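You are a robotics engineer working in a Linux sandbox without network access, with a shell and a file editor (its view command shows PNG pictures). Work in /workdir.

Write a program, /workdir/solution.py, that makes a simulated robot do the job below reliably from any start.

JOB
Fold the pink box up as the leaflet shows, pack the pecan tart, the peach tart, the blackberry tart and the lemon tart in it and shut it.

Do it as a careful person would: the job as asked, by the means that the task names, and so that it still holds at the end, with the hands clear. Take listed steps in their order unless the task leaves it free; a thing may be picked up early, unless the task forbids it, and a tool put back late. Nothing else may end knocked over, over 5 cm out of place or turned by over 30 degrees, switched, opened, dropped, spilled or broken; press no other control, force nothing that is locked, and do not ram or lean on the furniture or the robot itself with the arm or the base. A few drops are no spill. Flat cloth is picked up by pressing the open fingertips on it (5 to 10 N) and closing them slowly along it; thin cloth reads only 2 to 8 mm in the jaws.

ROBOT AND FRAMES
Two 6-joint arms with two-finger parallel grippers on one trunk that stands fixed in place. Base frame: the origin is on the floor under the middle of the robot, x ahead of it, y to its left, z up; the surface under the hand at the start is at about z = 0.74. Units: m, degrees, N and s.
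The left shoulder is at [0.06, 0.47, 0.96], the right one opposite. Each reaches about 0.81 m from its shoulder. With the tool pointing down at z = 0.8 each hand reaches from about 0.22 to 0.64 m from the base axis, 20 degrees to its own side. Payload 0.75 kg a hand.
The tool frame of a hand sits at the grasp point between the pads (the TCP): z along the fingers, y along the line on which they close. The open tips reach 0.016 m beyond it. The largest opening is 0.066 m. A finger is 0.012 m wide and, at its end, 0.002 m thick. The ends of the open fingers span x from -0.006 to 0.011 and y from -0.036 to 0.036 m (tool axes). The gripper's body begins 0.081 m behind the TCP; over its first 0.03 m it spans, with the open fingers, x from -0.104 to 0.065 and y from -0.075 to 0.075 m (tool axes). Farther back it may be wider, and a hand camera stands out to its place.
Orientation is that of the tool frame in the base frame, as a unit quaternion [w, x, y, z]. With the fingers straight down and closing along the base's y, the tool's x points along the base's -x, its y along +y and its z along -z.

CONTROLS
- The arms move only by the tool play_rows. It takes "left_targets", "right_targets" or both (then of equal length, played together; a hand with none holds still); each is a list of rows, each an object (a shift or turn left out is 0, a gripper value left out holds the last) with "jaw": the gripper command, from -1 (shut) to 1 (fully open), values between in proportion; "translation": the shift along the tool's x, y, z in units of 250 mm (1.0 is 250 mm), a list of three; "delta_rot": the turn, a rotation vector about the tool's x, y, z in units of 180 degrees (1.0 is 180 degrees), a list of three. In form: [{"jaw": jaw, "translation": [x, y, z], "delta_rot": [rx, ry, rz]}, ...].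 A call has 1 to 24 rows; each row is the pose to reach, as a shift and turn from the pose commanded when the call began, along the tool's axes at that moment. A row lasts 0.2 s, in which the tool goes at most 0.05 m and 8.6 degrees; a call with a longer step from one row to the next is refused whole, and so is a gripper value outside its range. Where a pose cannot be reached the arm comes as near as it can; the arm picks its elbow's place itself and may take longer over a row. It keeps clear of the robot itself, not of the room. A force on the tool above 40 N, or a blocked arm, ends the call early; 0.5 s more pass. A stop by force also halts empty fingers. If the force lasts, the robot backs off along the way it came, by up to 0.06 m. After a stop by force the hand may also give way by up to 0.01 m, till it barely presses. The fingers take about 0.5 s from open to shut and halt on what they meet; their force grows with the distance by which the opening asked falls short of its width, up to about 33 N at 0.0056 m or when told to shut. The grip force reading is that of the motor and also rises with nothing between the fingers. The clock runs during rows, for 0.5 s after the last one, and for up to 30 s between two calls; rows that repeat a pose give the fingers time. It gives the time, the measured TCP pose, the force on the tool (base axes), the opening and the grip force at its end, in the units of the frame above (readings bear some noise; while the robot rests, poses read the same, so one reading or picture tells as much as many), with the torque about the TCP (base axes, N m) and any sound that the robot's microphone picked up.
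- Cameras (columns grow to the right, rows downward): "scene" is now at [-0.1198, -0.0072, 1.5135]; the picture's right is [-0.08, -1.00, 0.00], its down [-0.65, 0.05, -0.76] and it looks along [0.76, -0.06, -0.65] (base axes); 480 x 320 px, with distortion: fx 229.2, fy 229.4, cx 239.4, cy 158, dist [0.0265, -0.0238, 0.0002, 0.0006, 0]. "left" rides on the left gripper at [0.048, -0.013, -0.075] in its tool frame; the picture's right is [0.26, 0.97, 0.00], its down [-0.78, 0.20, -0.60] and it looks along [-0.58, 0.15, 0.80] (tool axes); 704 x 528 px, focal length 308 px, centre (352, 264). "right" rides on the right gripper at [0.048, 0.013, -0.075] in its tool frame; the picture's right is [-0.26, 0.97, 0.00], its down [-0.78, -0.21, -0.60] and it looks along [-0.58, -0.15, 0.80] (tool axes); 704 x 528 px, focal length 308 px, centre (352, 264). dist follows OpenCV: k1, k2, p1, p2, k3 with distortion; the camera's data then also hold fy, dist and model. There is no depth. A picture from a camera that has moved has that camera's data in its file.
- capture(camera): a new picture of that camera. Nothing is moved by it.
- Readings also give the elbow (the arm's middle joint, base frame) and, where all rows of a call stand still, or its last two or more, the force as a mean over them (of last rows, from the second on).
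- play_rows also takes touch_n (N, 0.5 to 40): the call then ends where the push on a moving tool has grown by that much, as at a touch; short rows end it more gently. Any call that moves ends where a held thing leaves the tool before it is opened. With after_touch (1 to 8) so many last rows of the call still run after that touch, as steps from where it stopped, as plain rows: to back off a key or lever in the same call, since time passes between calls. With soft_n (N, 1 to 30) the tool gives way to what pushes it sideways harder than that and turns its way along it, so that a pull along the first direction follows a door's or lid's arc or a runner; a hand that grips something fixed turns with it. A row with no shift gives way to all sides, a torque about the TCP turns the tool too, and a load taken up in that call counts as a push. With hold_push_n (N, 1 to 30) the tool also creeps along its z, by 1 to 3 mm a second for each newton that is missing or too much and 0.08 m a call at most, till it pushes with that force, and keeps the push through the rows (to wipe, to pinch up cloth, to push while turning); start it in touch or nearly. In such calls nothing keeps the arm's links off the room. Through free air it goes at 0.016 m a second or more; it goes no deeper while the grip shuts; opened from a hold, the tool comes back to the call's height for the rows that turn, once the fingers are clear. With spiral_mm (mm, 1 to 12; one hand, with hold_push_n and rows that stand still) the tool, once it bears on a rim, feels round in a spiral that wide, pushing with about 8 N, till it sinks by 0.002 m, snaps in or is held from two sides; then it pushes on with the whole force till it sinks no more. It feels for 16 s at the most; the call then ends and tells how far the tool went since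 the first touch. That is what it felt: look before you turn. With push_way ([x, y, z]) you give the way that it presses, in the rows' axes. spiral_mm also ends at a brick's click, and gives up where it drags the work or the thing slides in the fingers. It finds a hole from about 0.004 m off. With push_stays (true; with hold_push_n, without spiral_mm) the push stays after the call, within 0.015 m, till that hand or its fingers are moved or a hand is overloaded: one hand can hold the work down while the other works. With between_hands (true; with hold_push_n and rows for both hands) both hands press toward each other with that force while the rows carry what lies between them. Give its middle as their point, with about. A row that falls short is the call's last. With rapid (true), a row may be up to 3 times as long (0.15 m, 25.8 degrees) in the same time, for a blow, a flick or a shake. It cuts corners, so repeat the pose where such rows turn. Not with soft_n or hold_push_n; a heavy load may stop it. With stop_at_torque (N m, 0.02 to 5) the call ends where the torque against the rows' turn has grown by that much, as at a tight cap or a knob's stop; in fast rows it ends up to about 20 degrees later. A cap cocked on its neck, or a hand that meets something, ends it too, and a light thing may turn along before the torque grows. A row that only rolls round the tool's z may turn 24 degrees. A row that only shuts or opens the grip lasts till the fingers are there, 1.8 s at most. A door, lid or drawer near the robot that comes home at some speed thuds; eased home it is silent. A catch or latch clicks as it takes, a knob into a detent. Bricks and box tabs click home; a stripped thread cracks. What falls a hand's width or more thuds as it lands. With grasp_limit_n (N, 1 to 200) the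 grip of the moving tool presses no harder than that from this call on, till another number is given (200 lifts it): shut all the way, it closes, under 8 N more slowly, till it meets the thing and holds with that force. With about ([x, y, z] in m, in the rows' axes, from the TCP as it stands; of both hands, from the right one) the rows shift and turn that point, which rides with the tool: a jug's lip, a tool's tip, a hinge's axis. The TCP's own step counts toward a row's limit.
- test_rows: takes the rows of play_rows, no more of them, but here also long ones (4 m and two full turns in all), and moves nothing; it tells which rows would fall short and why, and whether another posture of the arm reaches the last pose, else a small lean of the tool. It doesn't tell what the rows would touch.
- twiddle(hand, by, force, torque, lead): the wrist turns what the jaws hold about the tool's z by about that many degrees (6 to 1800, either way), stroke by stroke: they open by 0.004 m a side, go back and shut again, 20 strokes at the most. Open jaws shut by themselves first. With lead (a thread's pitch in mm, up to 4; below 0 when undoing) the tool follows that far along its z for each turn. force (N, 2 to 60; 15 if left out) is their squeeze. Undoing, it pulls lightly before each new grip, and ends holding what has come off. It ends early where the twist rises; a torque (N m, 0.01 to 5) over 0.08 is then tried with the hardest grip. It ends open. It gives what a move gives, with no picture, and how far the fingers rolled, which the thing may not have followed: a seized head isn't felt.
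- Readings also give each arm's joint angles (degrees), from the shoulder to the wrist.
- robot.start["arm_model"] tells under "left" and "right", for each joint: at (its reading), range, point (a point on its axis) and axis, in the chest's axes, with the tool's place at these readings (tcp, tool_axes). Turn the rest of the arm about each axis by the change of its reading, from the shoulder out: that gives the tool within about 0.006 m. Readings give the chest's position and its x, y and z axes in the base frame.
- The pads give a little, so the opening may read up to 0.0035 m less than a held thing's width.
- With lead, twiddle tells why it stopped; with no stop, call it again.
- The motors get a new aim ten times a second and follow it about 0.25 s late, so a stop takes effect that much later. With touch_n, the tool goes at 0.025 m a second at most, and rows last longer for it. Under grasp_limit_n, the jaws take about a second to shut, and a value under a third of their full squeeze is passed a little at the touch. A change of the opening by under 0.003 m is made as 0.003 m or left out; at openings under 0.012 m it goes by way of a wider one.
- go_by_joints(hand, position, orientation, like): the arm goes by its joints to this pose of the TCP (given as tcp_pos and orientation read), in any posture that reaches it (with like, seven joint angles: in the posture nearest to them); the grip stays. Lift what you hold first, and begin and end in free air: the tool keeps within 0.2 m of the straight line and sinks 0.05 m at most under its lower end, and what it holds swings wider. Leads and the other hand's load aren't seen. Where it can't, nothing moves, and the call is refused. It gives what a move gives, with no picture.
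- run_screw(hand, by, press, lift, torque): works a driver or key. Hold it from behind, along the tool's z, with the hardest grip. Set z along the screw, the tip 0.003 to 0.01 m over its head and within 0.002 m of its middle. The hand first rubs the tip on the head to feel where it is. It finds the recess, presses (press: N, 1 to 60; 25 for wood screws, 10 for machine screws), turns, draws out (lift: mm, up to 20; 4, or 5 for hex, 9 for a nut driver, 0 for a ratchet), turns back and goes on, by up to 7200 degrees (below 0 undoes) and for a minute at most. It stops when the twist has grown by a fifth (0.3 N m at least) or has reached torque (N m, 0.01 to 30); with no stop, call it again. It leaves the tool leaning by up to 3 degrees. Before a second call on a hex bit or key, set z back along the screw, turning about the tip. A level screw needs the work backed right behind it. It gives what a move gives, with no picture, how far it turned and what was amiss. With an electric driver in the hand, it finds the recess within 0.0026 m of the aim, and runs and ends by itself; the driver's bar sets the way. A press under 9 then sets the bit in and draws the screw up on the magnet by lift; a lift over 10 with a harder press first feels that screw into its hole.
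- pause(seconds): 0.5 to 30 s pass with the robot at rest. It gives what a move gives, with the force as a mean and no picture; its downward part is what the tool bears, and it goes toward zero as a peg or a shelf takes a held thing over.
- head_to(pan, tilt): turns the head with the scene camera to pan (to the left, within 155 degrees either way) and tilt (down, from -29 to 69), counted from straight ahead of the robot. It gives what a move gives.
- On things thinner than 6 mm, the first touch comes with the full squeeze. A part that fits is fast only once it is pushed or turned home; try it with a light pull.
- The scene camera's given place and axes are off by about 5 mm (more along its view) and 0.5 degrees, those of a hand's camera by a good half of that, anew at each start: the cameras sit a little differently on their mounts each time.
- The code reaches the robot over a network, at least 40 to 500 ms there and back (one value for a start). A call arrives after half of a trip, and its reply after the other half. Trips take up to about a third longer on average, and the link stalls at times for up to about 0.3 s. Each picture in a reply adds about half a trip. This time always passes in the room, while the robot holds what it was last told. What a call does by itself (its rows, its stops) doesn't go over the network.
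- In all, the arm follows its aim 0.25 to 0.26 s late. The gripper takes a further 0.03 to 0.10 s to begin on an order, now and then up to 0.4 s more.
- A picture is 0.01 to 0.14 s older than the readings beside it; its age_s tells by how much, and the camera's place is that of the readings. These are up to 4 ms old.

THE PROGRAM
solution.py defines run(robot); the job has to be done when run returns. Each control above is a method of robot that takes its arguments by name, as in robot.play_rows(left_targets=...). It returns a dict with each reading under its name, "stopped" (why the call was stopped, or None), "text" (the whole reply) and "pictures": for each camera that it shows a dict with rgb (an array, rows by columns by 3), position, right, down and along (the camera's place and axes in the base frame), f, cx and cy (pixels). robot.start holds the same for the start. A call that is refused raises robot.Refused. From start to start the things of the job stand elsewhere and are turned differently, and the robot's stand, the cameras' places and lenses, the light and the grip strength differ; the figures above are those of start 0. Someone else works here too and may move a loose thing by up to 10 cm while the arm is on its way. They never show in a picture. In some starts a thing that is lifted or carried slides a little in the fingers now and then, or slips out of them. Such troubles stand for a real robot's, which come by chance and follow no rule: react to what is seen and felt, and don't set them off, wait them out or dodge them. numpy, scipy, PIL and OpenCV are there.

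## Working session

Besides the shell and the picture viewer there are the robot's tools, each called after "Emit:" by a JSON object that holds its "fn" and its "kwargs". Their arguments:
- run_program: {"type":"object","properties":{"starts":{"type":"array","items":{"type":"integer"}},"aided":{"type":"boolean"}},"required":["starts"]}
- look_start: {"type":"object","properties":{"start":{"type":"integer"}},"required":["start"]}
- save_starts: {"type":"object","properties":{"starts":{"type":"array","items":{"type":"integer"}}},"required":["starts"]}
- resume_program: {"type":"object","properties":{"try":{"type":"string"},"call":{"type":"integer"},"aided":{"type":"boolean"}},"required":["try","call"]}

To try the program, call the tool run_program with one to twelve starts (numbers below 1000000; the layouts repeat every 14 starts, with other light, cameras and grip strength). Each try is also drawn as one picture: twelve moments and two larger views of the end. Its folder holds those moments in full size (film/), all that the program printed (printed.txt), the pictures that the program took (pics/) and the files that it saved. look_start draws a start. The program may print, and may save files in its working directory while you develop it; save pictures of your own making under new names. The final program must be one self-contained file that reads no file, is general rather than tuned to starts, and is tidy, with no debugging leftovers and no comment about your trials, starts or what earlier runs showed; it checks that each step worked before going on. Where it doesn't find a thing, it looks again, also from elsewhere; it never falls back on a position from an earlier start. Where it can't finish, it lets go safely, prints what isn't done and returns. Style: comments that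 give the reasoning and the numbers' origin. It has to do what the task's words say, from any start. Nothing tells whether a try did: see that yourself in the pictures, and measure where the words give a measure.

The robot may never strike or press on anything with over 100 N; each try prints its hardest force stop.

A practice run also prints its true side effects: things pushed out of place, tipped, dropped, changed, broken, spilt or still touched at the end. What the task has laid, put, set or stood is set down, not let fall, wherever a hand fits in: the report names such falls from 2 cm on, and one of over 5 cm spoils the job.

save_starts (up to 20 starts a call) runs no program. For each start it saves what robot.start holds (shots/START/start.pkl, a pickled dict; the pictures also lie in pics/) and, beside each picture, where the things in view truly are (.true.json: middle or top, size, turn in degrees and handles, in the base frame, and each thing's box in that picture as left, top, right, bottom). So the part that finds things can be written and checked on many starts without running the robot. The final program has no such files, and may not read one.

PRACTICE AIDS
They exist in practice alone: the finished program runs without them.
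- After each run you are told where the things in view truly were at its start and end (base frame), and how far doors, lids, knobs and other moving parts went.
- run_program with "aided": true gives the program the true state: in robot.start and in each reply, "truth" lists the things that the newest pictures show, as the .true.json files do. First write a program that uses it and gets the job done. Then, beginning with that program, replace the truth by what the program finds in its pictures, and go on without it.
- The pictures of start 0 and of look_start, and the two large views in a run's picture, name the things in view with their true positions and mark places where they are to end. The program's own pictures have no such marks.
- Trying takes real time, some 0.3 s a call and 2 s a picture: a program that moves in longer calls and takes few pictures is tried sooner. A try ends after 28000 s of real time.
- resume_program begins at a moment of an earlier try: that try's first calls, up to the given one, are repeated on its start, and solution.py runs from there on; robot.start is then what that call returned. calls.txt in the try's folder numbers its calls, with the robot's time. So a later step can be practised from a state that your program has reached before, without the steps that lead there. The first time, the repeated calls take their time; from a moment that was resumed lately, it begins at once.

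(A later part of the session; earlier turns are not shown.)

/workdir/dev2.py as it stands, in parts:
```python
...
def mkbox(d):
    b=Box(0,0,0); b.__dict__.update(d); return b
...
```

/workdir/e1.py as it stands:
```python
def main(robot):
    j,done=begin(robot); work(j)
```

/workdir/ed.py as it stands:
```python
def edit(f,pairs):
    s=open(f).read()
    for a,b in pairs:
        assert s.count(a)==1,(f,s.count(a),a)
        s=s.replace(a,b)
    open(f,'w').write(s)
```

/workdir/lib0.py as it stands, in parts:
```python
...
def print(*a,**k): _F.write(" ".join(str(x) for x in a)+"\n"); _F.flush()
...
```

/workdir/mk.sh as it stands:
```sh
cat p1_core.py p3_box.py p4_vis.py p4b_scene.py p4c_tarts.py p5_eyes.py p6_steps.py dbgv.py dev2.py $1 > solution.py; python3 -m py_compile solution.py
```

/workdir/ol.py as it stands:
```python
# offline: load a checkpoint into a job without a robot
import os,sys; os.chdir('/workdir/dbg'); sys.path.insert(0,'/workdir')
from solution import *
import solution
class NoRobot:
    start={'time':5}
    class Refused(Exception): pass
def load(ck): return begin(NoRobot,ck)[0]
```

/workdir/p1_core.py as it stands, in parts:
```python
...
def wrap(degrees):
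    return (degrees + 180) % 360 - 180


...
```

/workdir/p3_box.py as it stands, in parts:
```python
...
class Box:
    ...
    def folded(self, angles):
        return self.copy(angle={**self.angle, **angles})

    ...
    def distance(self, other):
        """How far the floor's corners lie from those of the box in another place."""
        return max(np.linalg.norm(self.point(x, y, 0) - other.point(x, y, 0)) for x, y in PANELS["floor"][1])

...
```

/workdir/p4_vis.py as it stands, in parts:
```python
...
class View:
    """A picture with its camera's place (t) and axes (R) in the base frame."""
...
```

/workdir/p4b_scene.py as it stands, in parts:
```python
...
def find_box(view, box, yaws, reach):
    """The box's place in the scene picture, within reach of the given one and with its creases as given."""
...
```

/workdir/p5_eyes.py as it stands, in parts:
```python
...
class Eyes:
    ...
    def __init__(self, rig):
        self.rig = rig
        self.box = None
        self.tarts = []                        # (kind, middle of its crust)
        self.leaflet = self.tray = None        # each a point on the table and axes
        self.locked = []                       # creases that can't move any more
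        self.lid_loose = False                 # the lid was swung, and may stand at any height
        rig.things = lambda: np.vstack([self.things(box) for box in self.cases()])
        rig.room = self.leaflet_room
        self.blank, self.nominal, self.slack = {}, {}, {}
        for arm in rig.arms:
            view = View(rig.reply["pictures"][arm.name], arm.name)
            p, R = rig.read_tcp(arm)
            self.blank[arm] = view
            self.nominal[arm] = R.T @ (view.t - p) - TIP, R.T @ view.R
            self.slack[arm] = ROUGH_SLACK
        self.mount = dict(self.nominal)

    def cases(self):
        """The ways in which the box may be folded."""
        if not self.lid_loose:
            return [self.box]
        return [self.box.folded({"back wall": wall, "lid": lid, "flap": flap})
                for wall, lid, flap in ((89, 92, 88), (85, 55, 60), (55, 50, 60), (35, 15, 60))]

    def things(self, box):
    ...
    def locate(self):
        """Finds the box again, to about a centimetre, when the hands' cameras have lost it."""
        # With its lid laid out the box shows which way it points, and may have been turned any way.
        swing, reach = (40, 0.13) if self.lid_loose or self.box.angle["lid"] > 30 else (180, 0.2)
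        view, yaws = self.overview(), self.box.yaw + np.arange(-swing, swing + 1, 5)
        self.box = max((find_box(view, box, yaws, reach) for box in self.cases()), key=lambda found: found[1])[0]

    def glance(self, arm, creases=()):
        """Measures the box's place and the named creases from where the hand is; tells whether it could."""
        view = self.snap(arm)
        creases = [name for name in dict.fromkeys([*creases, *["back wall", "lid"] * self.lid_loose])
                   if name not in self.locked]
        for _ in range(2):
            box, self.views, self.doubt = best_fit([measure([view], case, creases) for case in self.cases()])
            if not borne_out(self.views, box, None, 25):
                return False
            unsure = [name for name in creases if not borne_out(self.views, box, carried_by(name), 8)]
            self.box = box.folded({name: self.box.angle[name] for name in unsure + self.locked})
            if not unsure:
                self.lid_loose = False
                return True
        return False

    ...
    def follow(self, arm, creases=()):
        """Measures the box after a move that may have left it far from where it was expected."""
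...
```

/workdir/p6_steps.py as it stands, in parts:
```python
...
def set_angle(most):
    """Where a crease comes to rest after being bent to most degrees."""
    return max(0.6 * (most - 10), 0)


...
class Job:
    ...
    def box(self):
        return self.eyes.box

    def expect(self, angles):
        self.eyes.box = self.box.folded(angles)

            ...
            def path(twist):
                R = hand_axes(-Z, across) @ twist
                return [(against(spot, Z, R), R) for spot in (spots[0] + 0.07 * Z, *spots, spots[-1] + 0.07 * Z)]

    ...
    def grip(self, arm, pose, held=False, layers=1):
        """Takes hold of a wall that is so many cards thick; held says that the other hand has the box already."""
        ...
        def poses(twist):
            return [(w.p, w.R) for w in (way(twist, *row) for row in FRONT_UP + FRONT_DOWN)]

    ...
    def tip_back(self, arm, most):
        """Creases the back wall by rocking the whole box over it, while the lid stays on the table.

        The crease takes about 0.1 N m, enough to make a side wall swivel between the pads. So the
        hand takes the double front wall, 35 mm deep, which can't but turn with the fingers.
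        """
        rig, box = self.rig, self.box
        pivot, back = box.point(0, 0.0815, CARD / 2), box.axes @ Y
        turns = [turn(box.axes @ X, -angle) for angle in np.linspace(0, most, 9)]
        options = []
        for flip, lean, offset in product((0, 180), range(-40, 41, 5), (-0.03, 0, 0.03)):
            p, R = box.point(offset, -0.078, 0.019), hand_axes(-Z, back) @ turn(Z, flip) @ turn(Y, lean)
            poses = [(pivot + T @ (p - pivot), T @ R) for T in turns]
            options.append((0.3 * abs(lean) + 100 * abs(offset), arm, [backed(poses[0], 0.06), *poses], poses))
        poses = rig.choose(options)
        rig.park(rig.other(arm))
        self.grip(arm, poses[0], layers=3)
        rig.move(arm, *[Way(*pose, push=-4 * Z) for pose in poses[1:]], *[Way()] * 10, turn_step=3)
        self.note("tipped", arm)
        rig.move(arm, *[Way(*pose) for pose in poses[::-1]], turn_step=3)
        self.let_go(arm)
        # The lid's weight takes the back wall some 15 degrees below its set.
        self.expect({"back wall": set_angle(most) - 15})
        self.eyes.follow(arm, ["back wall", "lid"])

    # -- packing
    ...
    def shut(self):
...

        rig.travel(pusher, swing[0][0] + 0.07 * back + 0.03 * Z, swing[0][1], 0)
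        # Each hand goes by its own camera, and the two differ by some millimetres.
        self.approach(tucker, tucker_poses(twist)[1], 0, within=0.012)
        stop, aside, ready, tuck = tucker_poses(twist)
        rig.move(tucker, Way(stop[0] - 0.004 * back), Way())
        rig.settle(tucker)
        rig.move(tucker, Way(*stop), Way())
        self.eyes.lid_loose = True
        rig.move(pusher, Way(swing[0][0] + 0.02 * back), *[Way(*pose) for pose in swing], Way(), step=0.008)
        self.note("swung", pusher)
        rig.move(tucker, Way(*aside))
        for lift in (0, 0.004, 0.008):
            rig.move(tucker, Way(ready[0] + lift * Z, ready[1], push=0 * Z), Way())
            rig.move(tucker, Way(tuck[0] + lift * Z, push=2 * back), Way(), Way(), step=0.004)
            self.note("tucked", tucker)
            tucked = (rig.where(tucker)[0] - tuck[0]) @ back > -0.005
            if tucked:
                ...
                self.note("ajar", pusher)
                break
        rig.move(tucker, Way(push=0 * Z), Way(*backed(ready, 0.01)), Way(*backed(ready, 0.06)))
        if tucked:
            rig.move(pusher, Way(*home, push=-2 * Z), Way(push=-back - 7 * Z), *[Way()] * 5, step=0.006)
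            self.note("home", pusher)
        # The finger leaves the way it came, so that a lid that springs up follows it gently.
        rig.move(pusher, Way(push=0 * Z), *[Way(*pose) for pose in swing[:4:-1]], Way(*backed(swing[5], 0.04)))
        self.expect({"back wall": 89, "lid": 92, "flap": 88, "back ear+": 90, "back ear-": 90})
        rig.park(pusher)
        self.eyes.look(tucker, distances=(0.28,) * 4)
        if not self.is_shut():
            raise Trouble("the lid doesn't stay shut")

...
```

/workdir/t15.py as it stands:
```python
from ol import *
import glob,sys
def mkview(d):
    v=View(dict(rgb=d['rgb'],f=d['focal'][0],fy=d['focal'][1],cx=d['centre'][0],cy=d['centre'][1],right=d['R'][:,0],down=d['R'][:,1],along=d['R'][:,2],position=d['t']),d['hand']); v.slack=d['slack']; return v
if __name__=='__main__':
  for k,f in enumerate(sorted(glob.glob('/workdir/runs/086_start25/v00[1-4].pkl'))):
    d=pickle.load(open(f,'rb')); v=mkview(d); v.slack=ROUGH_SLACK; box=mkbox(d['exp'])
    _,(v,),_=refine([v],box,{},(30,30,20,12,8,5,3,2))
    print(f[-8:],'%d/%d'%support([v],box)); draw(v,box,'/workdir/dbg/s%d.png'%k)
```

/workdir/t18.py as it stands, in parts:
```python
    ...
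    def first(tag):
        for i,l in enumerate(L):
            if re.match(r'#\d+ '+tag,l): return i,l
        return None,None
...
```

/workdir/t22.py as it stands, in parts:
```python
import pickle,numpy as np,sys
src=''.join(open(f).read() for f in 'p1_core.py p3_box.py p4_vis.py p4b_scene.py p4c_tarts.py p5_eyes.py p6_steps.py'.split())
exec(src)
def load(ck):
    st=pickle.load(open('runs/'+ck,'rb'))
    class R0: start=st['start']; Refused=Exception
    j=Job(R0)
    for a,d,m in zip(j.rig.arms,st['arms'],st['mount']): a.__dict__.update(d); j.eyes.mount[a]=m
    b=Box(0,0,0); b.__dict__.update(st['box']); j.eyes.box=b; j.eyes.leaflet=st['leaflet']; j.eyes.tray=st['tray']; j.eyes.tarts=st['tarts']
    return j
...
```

```bash
cd /workdir; cat > t33.py <<'E'
from t15 import *
import re,time
for d in sorted(glob.glob('/workdir/runs/08[789]_*')+glob.glob('/workdir/runs/09[57]_*')):
    for f in sorted(glob.glob(d+'/o???.pkl')):
        if int(f[-7:-4])<35: continue
        o=pickle.load(open(f,'rb')); v=View.__new__(View); v.__dict__.update(o)
        v=View(dict(rgb=v.rgb,f=v.focal[0],fy=v.focal[1],cx=v.centre[0],cy=v.centre[1],right=v.R[:,0],down=v.R[:,1],along=v.R[:,2],position=v.t,dist=v.dist))
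        t0=os.path.getmtime(f); vs=[g for g in sorted(glob.glob(d+'/v???.pkl')) if os.path.getmtime(g)<=t0]
        x=pickle.load(open(vs[-1],'rb')); b=mkbox(x['exp']); tb=mkbox(x['truth'])
        if b.angle['lid']>30: continue
        out=[]
        for swing,reach in((40,.13),(180,.2)):
            t=time.time(); n,s=find_box(v,b,b.yaw+np.arange(-swing,swing+1,5),reach); out.append('%3.0f mm %3.0f deg s%.1f %.1fs'%(1000*np.hypot(n.x-tb.x,n.y-tb.y),wrap(n.yaw-tb.yaw),s,time.time()-t))
        print(f[14:],'off %3.0f'%(1000*b.distance(tb)),' | '.join(out),'BW %.0f/%.0f'%(b.angle['back wall'],tb.angle['back wall']))
E
python3 t33.py; grep -B3 -A4 -E "LOOK3[0-9] FAILED" runs/095_start36/log.txt | cut -c1-200 | head -30
```

```text
087_start35/o196.pkl off   4   7 mm   1 deg s1.8 0.6s |   7 mm   1 deg s1.8 1.6s BW 0/0
088_start28/o478.pkl off  92   1 mm  12 deg s1.7 0.5s |   1 mm  12 deg s1.7 1.6s BW 26/1
088_start30/o051.pkl off  74  12 mm   1 deg s4.8 0.5s |  12 mm   1 deg s4.8 1.7s BW 0/0
088_start30/o238.pkl off  75  11 mm   0 deg s3.8 0.5s |  11 mm   0 deg s3.8 1.6s BW 0/0
088_start30/o479.pkl off 102  18 mm  -0 deg s2.7 0.5s |  18 mm  -0 deg s2.7 1.6s BW 25/26
088_start32/o053.pkl off  12  12 mm   0 deg s4.0 0.5s |  12 mm   0 deg s4.0 1.6s BW 0/-0
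088_start32/o077.pkl off  12  12 mm   0 deg s4.0 0.5s |  12 mm   0 deg s4.0 1.6s BW 0/-0
088_start34/o063.pkl off  48   6 mm   1 deg s4.4 0.5s |   6 mm   1 deg s4.4 1.6s BW 0/0
088_start34/o203.pkl off  95   4 mm   2 deg s2.7 0.5s |   4 mm   2 deg s2.7 1.6s BW 0/-0
088_start34/o532.pkl off  62   8 mm  -1 deg s2.1 0.5s |   8 mm  -1 deg s2.1 1.6s BW 26/25
088_start38/o045.pkl off  75  20 mm   0 deg s4.3 0.5s |  20 mm   0 deg s4.3 1.6s BW 0/-0
088_start38/o410.pkl off 101  13 mm   2 deg s2.6 0.5s |  13 mm   2 deg s2.6 1.6s BW 25/26
088_start43/o057.pkl off  79  11 mm   2 deg s4.3 0.5s |  11 mm   2 deg s4.3 1.6s BW 0/-0
088_start43/o485.pkl off  93  15 mm   2 deg s2.4 0.5s |  15 mm   2 deg s2.4 1.6s BW 17/19
088_start43/o617.pkl off  77  11 mm   1 deg s1.7 0.5s |  11 mm   1 deg s1.7 1.6s BW 20/19
088_start47/o061.pkl off 109   6 mm  -1 deg s4.8 0.5s |   6 mm  -1 deg s4.8 1.6s BW 0/-0
088_start47/o202.pkl off   6   4 mm  -1 deg s1.9 0.5s |   4 mm  -1 deg s1.9 1.6s BW 0/-0
088_start47/o430.pkl off  62   9 mm  -2 deg s3.1 0.5s |   9 mm  -2 deg s3.1 1.7s BW 27/28
088_start49/o050.pkl off  84   1 mm  -0 deg s2.3 0.6s |   1 mm  -0 deg s2.3 1.8s BW 0/0
088_start49/o171.pkl off  32   5 mm   0 deg s1.7 0.6s |   5 mm   0 deg s1.7 1.7s BW 0/0
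088_start49/o223.pkl off   7   4 mm  -1 deg s1.8 0.5s |   4 mm  -1 deg s1.8 1.7s BW 0/-0
088_start49/o389.pkl off  93   8 mm   0 deg s3.1 0.5s |   8 mm   0 deg s3.1 1.6s BW 18/19
089_start73/o148.pkl off   6  10 mm  -0 deg s1.6 0.5s |  10 mm  -0 deg s1.6 1.6s BW 0/-0
095_start36/o211.pkl off   5  19 mm   1 deg s1.6 0.5s |  19 mm   1 deg s1.6 1.6s BW 0/-0
095_start37/o192.pkl off   8  18 mm  -1 deg s1.6 0.5s |  18 mm  -1 deg s1.6 1.6s BW 0/-0
095_start41/o168.pkl off   9   5 mm  -0 deg s1.7 0.5s |   5 mm  -0 deg s1.7 1.5s BW 0/-0
095_start45/o176.pkl off   5   3 mm  -1 deg s1.6 0.5s |   3 mm  -1 deg s1.6 1.6s BW 0/-0
095_start48/o198.pkl off   5  10 mm  -0 deg s1.8 0.5s |  10 mm  -0 deg s1.8 1.6s BW 0/-0
095_start51/o182.pkl off   8  10 mm   0 deg s1.7 0.5s |  10 mm   0 deg s1.7 1.6s BW 0/-0
095_start81/o178.pkl off   8   5 mm   0 deg s1.6 0.5s |   5 mm   0 deg s1.6 1.6s BW 0/-0
097_start54/o210.pkl off 315 117 mm 180 deg s1.3 0.5s |   7 mm   1 deg s1.6 1.6s BW 0/-1
097_start54/o225.pkl off 321 120 mm -178 deg s1.4 0.6s |   7 mm   2 deg s1.5 1.7s BW 0/-1
097_start54/o241.pkl off 324 120 mm -178 deg s1.4 0.5s |   7 mm   2 deg s1.5 1.6s BW 0/-1
097_start63/o047.pkl off  17  15 mm  -1 deg s2.3 0.5s |  15 mm  -1 deg s2.3 1.7s BW 0/-0
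097_start75/o283.pkl off 135  18 mm  15 deg s1.5 0.5s |  18 mm  15 deg s1.5 1.6s BW 39/11
097_start75/o299.pkl off  48  20 mm   9 deg s1.7 0.5s |  20 mm   9 deg s1.7 1.6s BW 39/11
LOOK32  (450.7 205.2 4.2) S-=72 sup 130/165 sd 0.6 | true (452.0 202.0 4.0) S-=72
LOOK33  (450.6 203.5 4.3) S-=72 sup 115/127 sd 0.6 | true (452.0 202.0 4.0) S-=72
#180 most 163 inset 45 limit 28 L e[-2.4 -0.5  1. ] F[-12   4  20] w22.3 (462.0 204.0 6.0) S+=87 S-=140 FE+=-12 FE-=-12 BE+=-12 BE-=-12
LOOK34 FAILED (463.2 207.4 6.1) S-=92 sup 103/225 sd 1.0 | true (466.0 205.0 6.0) S-=80
LOOK35 FAILED (464.0 206.7 6.1) S-=92 sup 167/282 sd 3.2 | true (466.0 205.0 6.0) S-=80
LOOK36  (463.9 206.9 6.0) S-=81 sup 222/240 sd 0.4 | true (466.0 205.0 6.0) S-=80
LOOK37  (464.8 206.3 6.2) S-=81 sup 82/94 sd 0.9 | true (466.0 205.0 6.0) S-=80
#195 most 166 inset 48 limit 28 L e[-2.2 -0.3  1.8] F[-13   3  19] w22.3 (476.0 206.0 7.0) S+=87 S-=144 FE+=-12 FE-=-16 BE+=-12 BE-=-16
LOOK38  (477.8 208.6 7.2) S-=85 sup 186/237 sd 0.5 | true (479.0 207.0 7.0) S-=84
```

```bash
cd /workdir; python3 - <<'E'
from ed import edit
edit('p5_eyes.py',[
('''        self.lid_loose = False                 # the lid was swung, and may stand at any height
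''','''        self.guesses = []                      # how the lid may stand after it was swung, till it is seen
'''),
('''        if not self.lid_loose:
            return [self.box]
        return [self.box.folded({"back wall": wall, "lid": lid, "flap": flap})
                for wall, lid, flap in ((89, 92, 88), (85, 55, 60), (55, 50, 60), (35, 15, 60))]
''','''        return [self.box.folded(angles) for angles in self.guesses] or [self.box]
'''),
('''(40, 0.13) if self.lid_loose or self.box.angle["lid"] > 30 else (180, 0.2)''','''(180, 0.2) if all(box.angle["lid"] < 30 for box in self.cases()) else (40, 0.13)'''),
('''*["back wall", "lid"] * self.lid_loose])''','''*["back wall", "lid"] * bool(self.guesses)])'''),
('''                self.lid_loose = False
''','''                self.guesses = []
'''),
])
edit('p6_steps.py',[
('''        self.grip(arm, poses[0], layers=3)
''','''        self.grip(arm, poses[0], layers=3)
        # The lid's weight takes the back wall some 15 degrees below its set, unless the box slips away first.
        self.eyes.guesses = [{"back wall": angle} for angle in (set_angle(most) - 15, box.angle["back wall"])]
'''),
('''        # The lid's weight takes the back wall some 15 degrees below its set.
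        self.expect({"back wall": set_angle(most) - 15})
        self.eyes.follow(arm, ["back wall", "lid"])
''','''        self.expect(self.eyes.guesses[0])
        self.eyes.follow(arm)
'''),
('''        self.eyes.lid_loose = True
''','''        self.eyes.guesses = [dict(zip(("back wall", "lid", "flap"), angles))
                             for angles in ((89, 92, 88), (85, 55, 60), (55, 50, 60), (35, 15, 60))]
'''),
('''        self.expect({"back wall": 89, "lid": 92, "flap": 88, "back ear+": 90, "back ear-": 90})
''','''        self.expect({**self.eyes.guesses[0], "back ear+": 90, "back ear-": 90})
'''),
])
E
grep -n lid_loose *.py | grep -v solution; sed -n '/def follow/,/def review/p' p5_eyes.py
```

```text
t13.py:14:    v=mkview(sorted(glob.glob('/workdir/runs/'+f+'*'))[0]); j.eyes.overview=lambda:v; j.eyes.lid_loose=loose; o=[]; b0=j.box
    def follow(self, arm, creases=()):
        """Measures the box after a move that may have left it far from where it was expected."""
        if not self.glance(arm, creases):
            try:
                self.look(arm, creases, distances=(0.22,))
            except Trouble:
                self.locate()
                self.look(arm, creases)

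    def review(self, arm):
```

```bash
cd /workdir; python3 - <<'E'
from ed import edit
edit('p6_steps.py',[('''        self.eyes.follow(arm)

    # -- packing''','''        self.eyes.follow(arm, ["back wall", "lid"])

    # -- packing''')])
E
sh mk.sh e1.py
```

```text
(no output)
```

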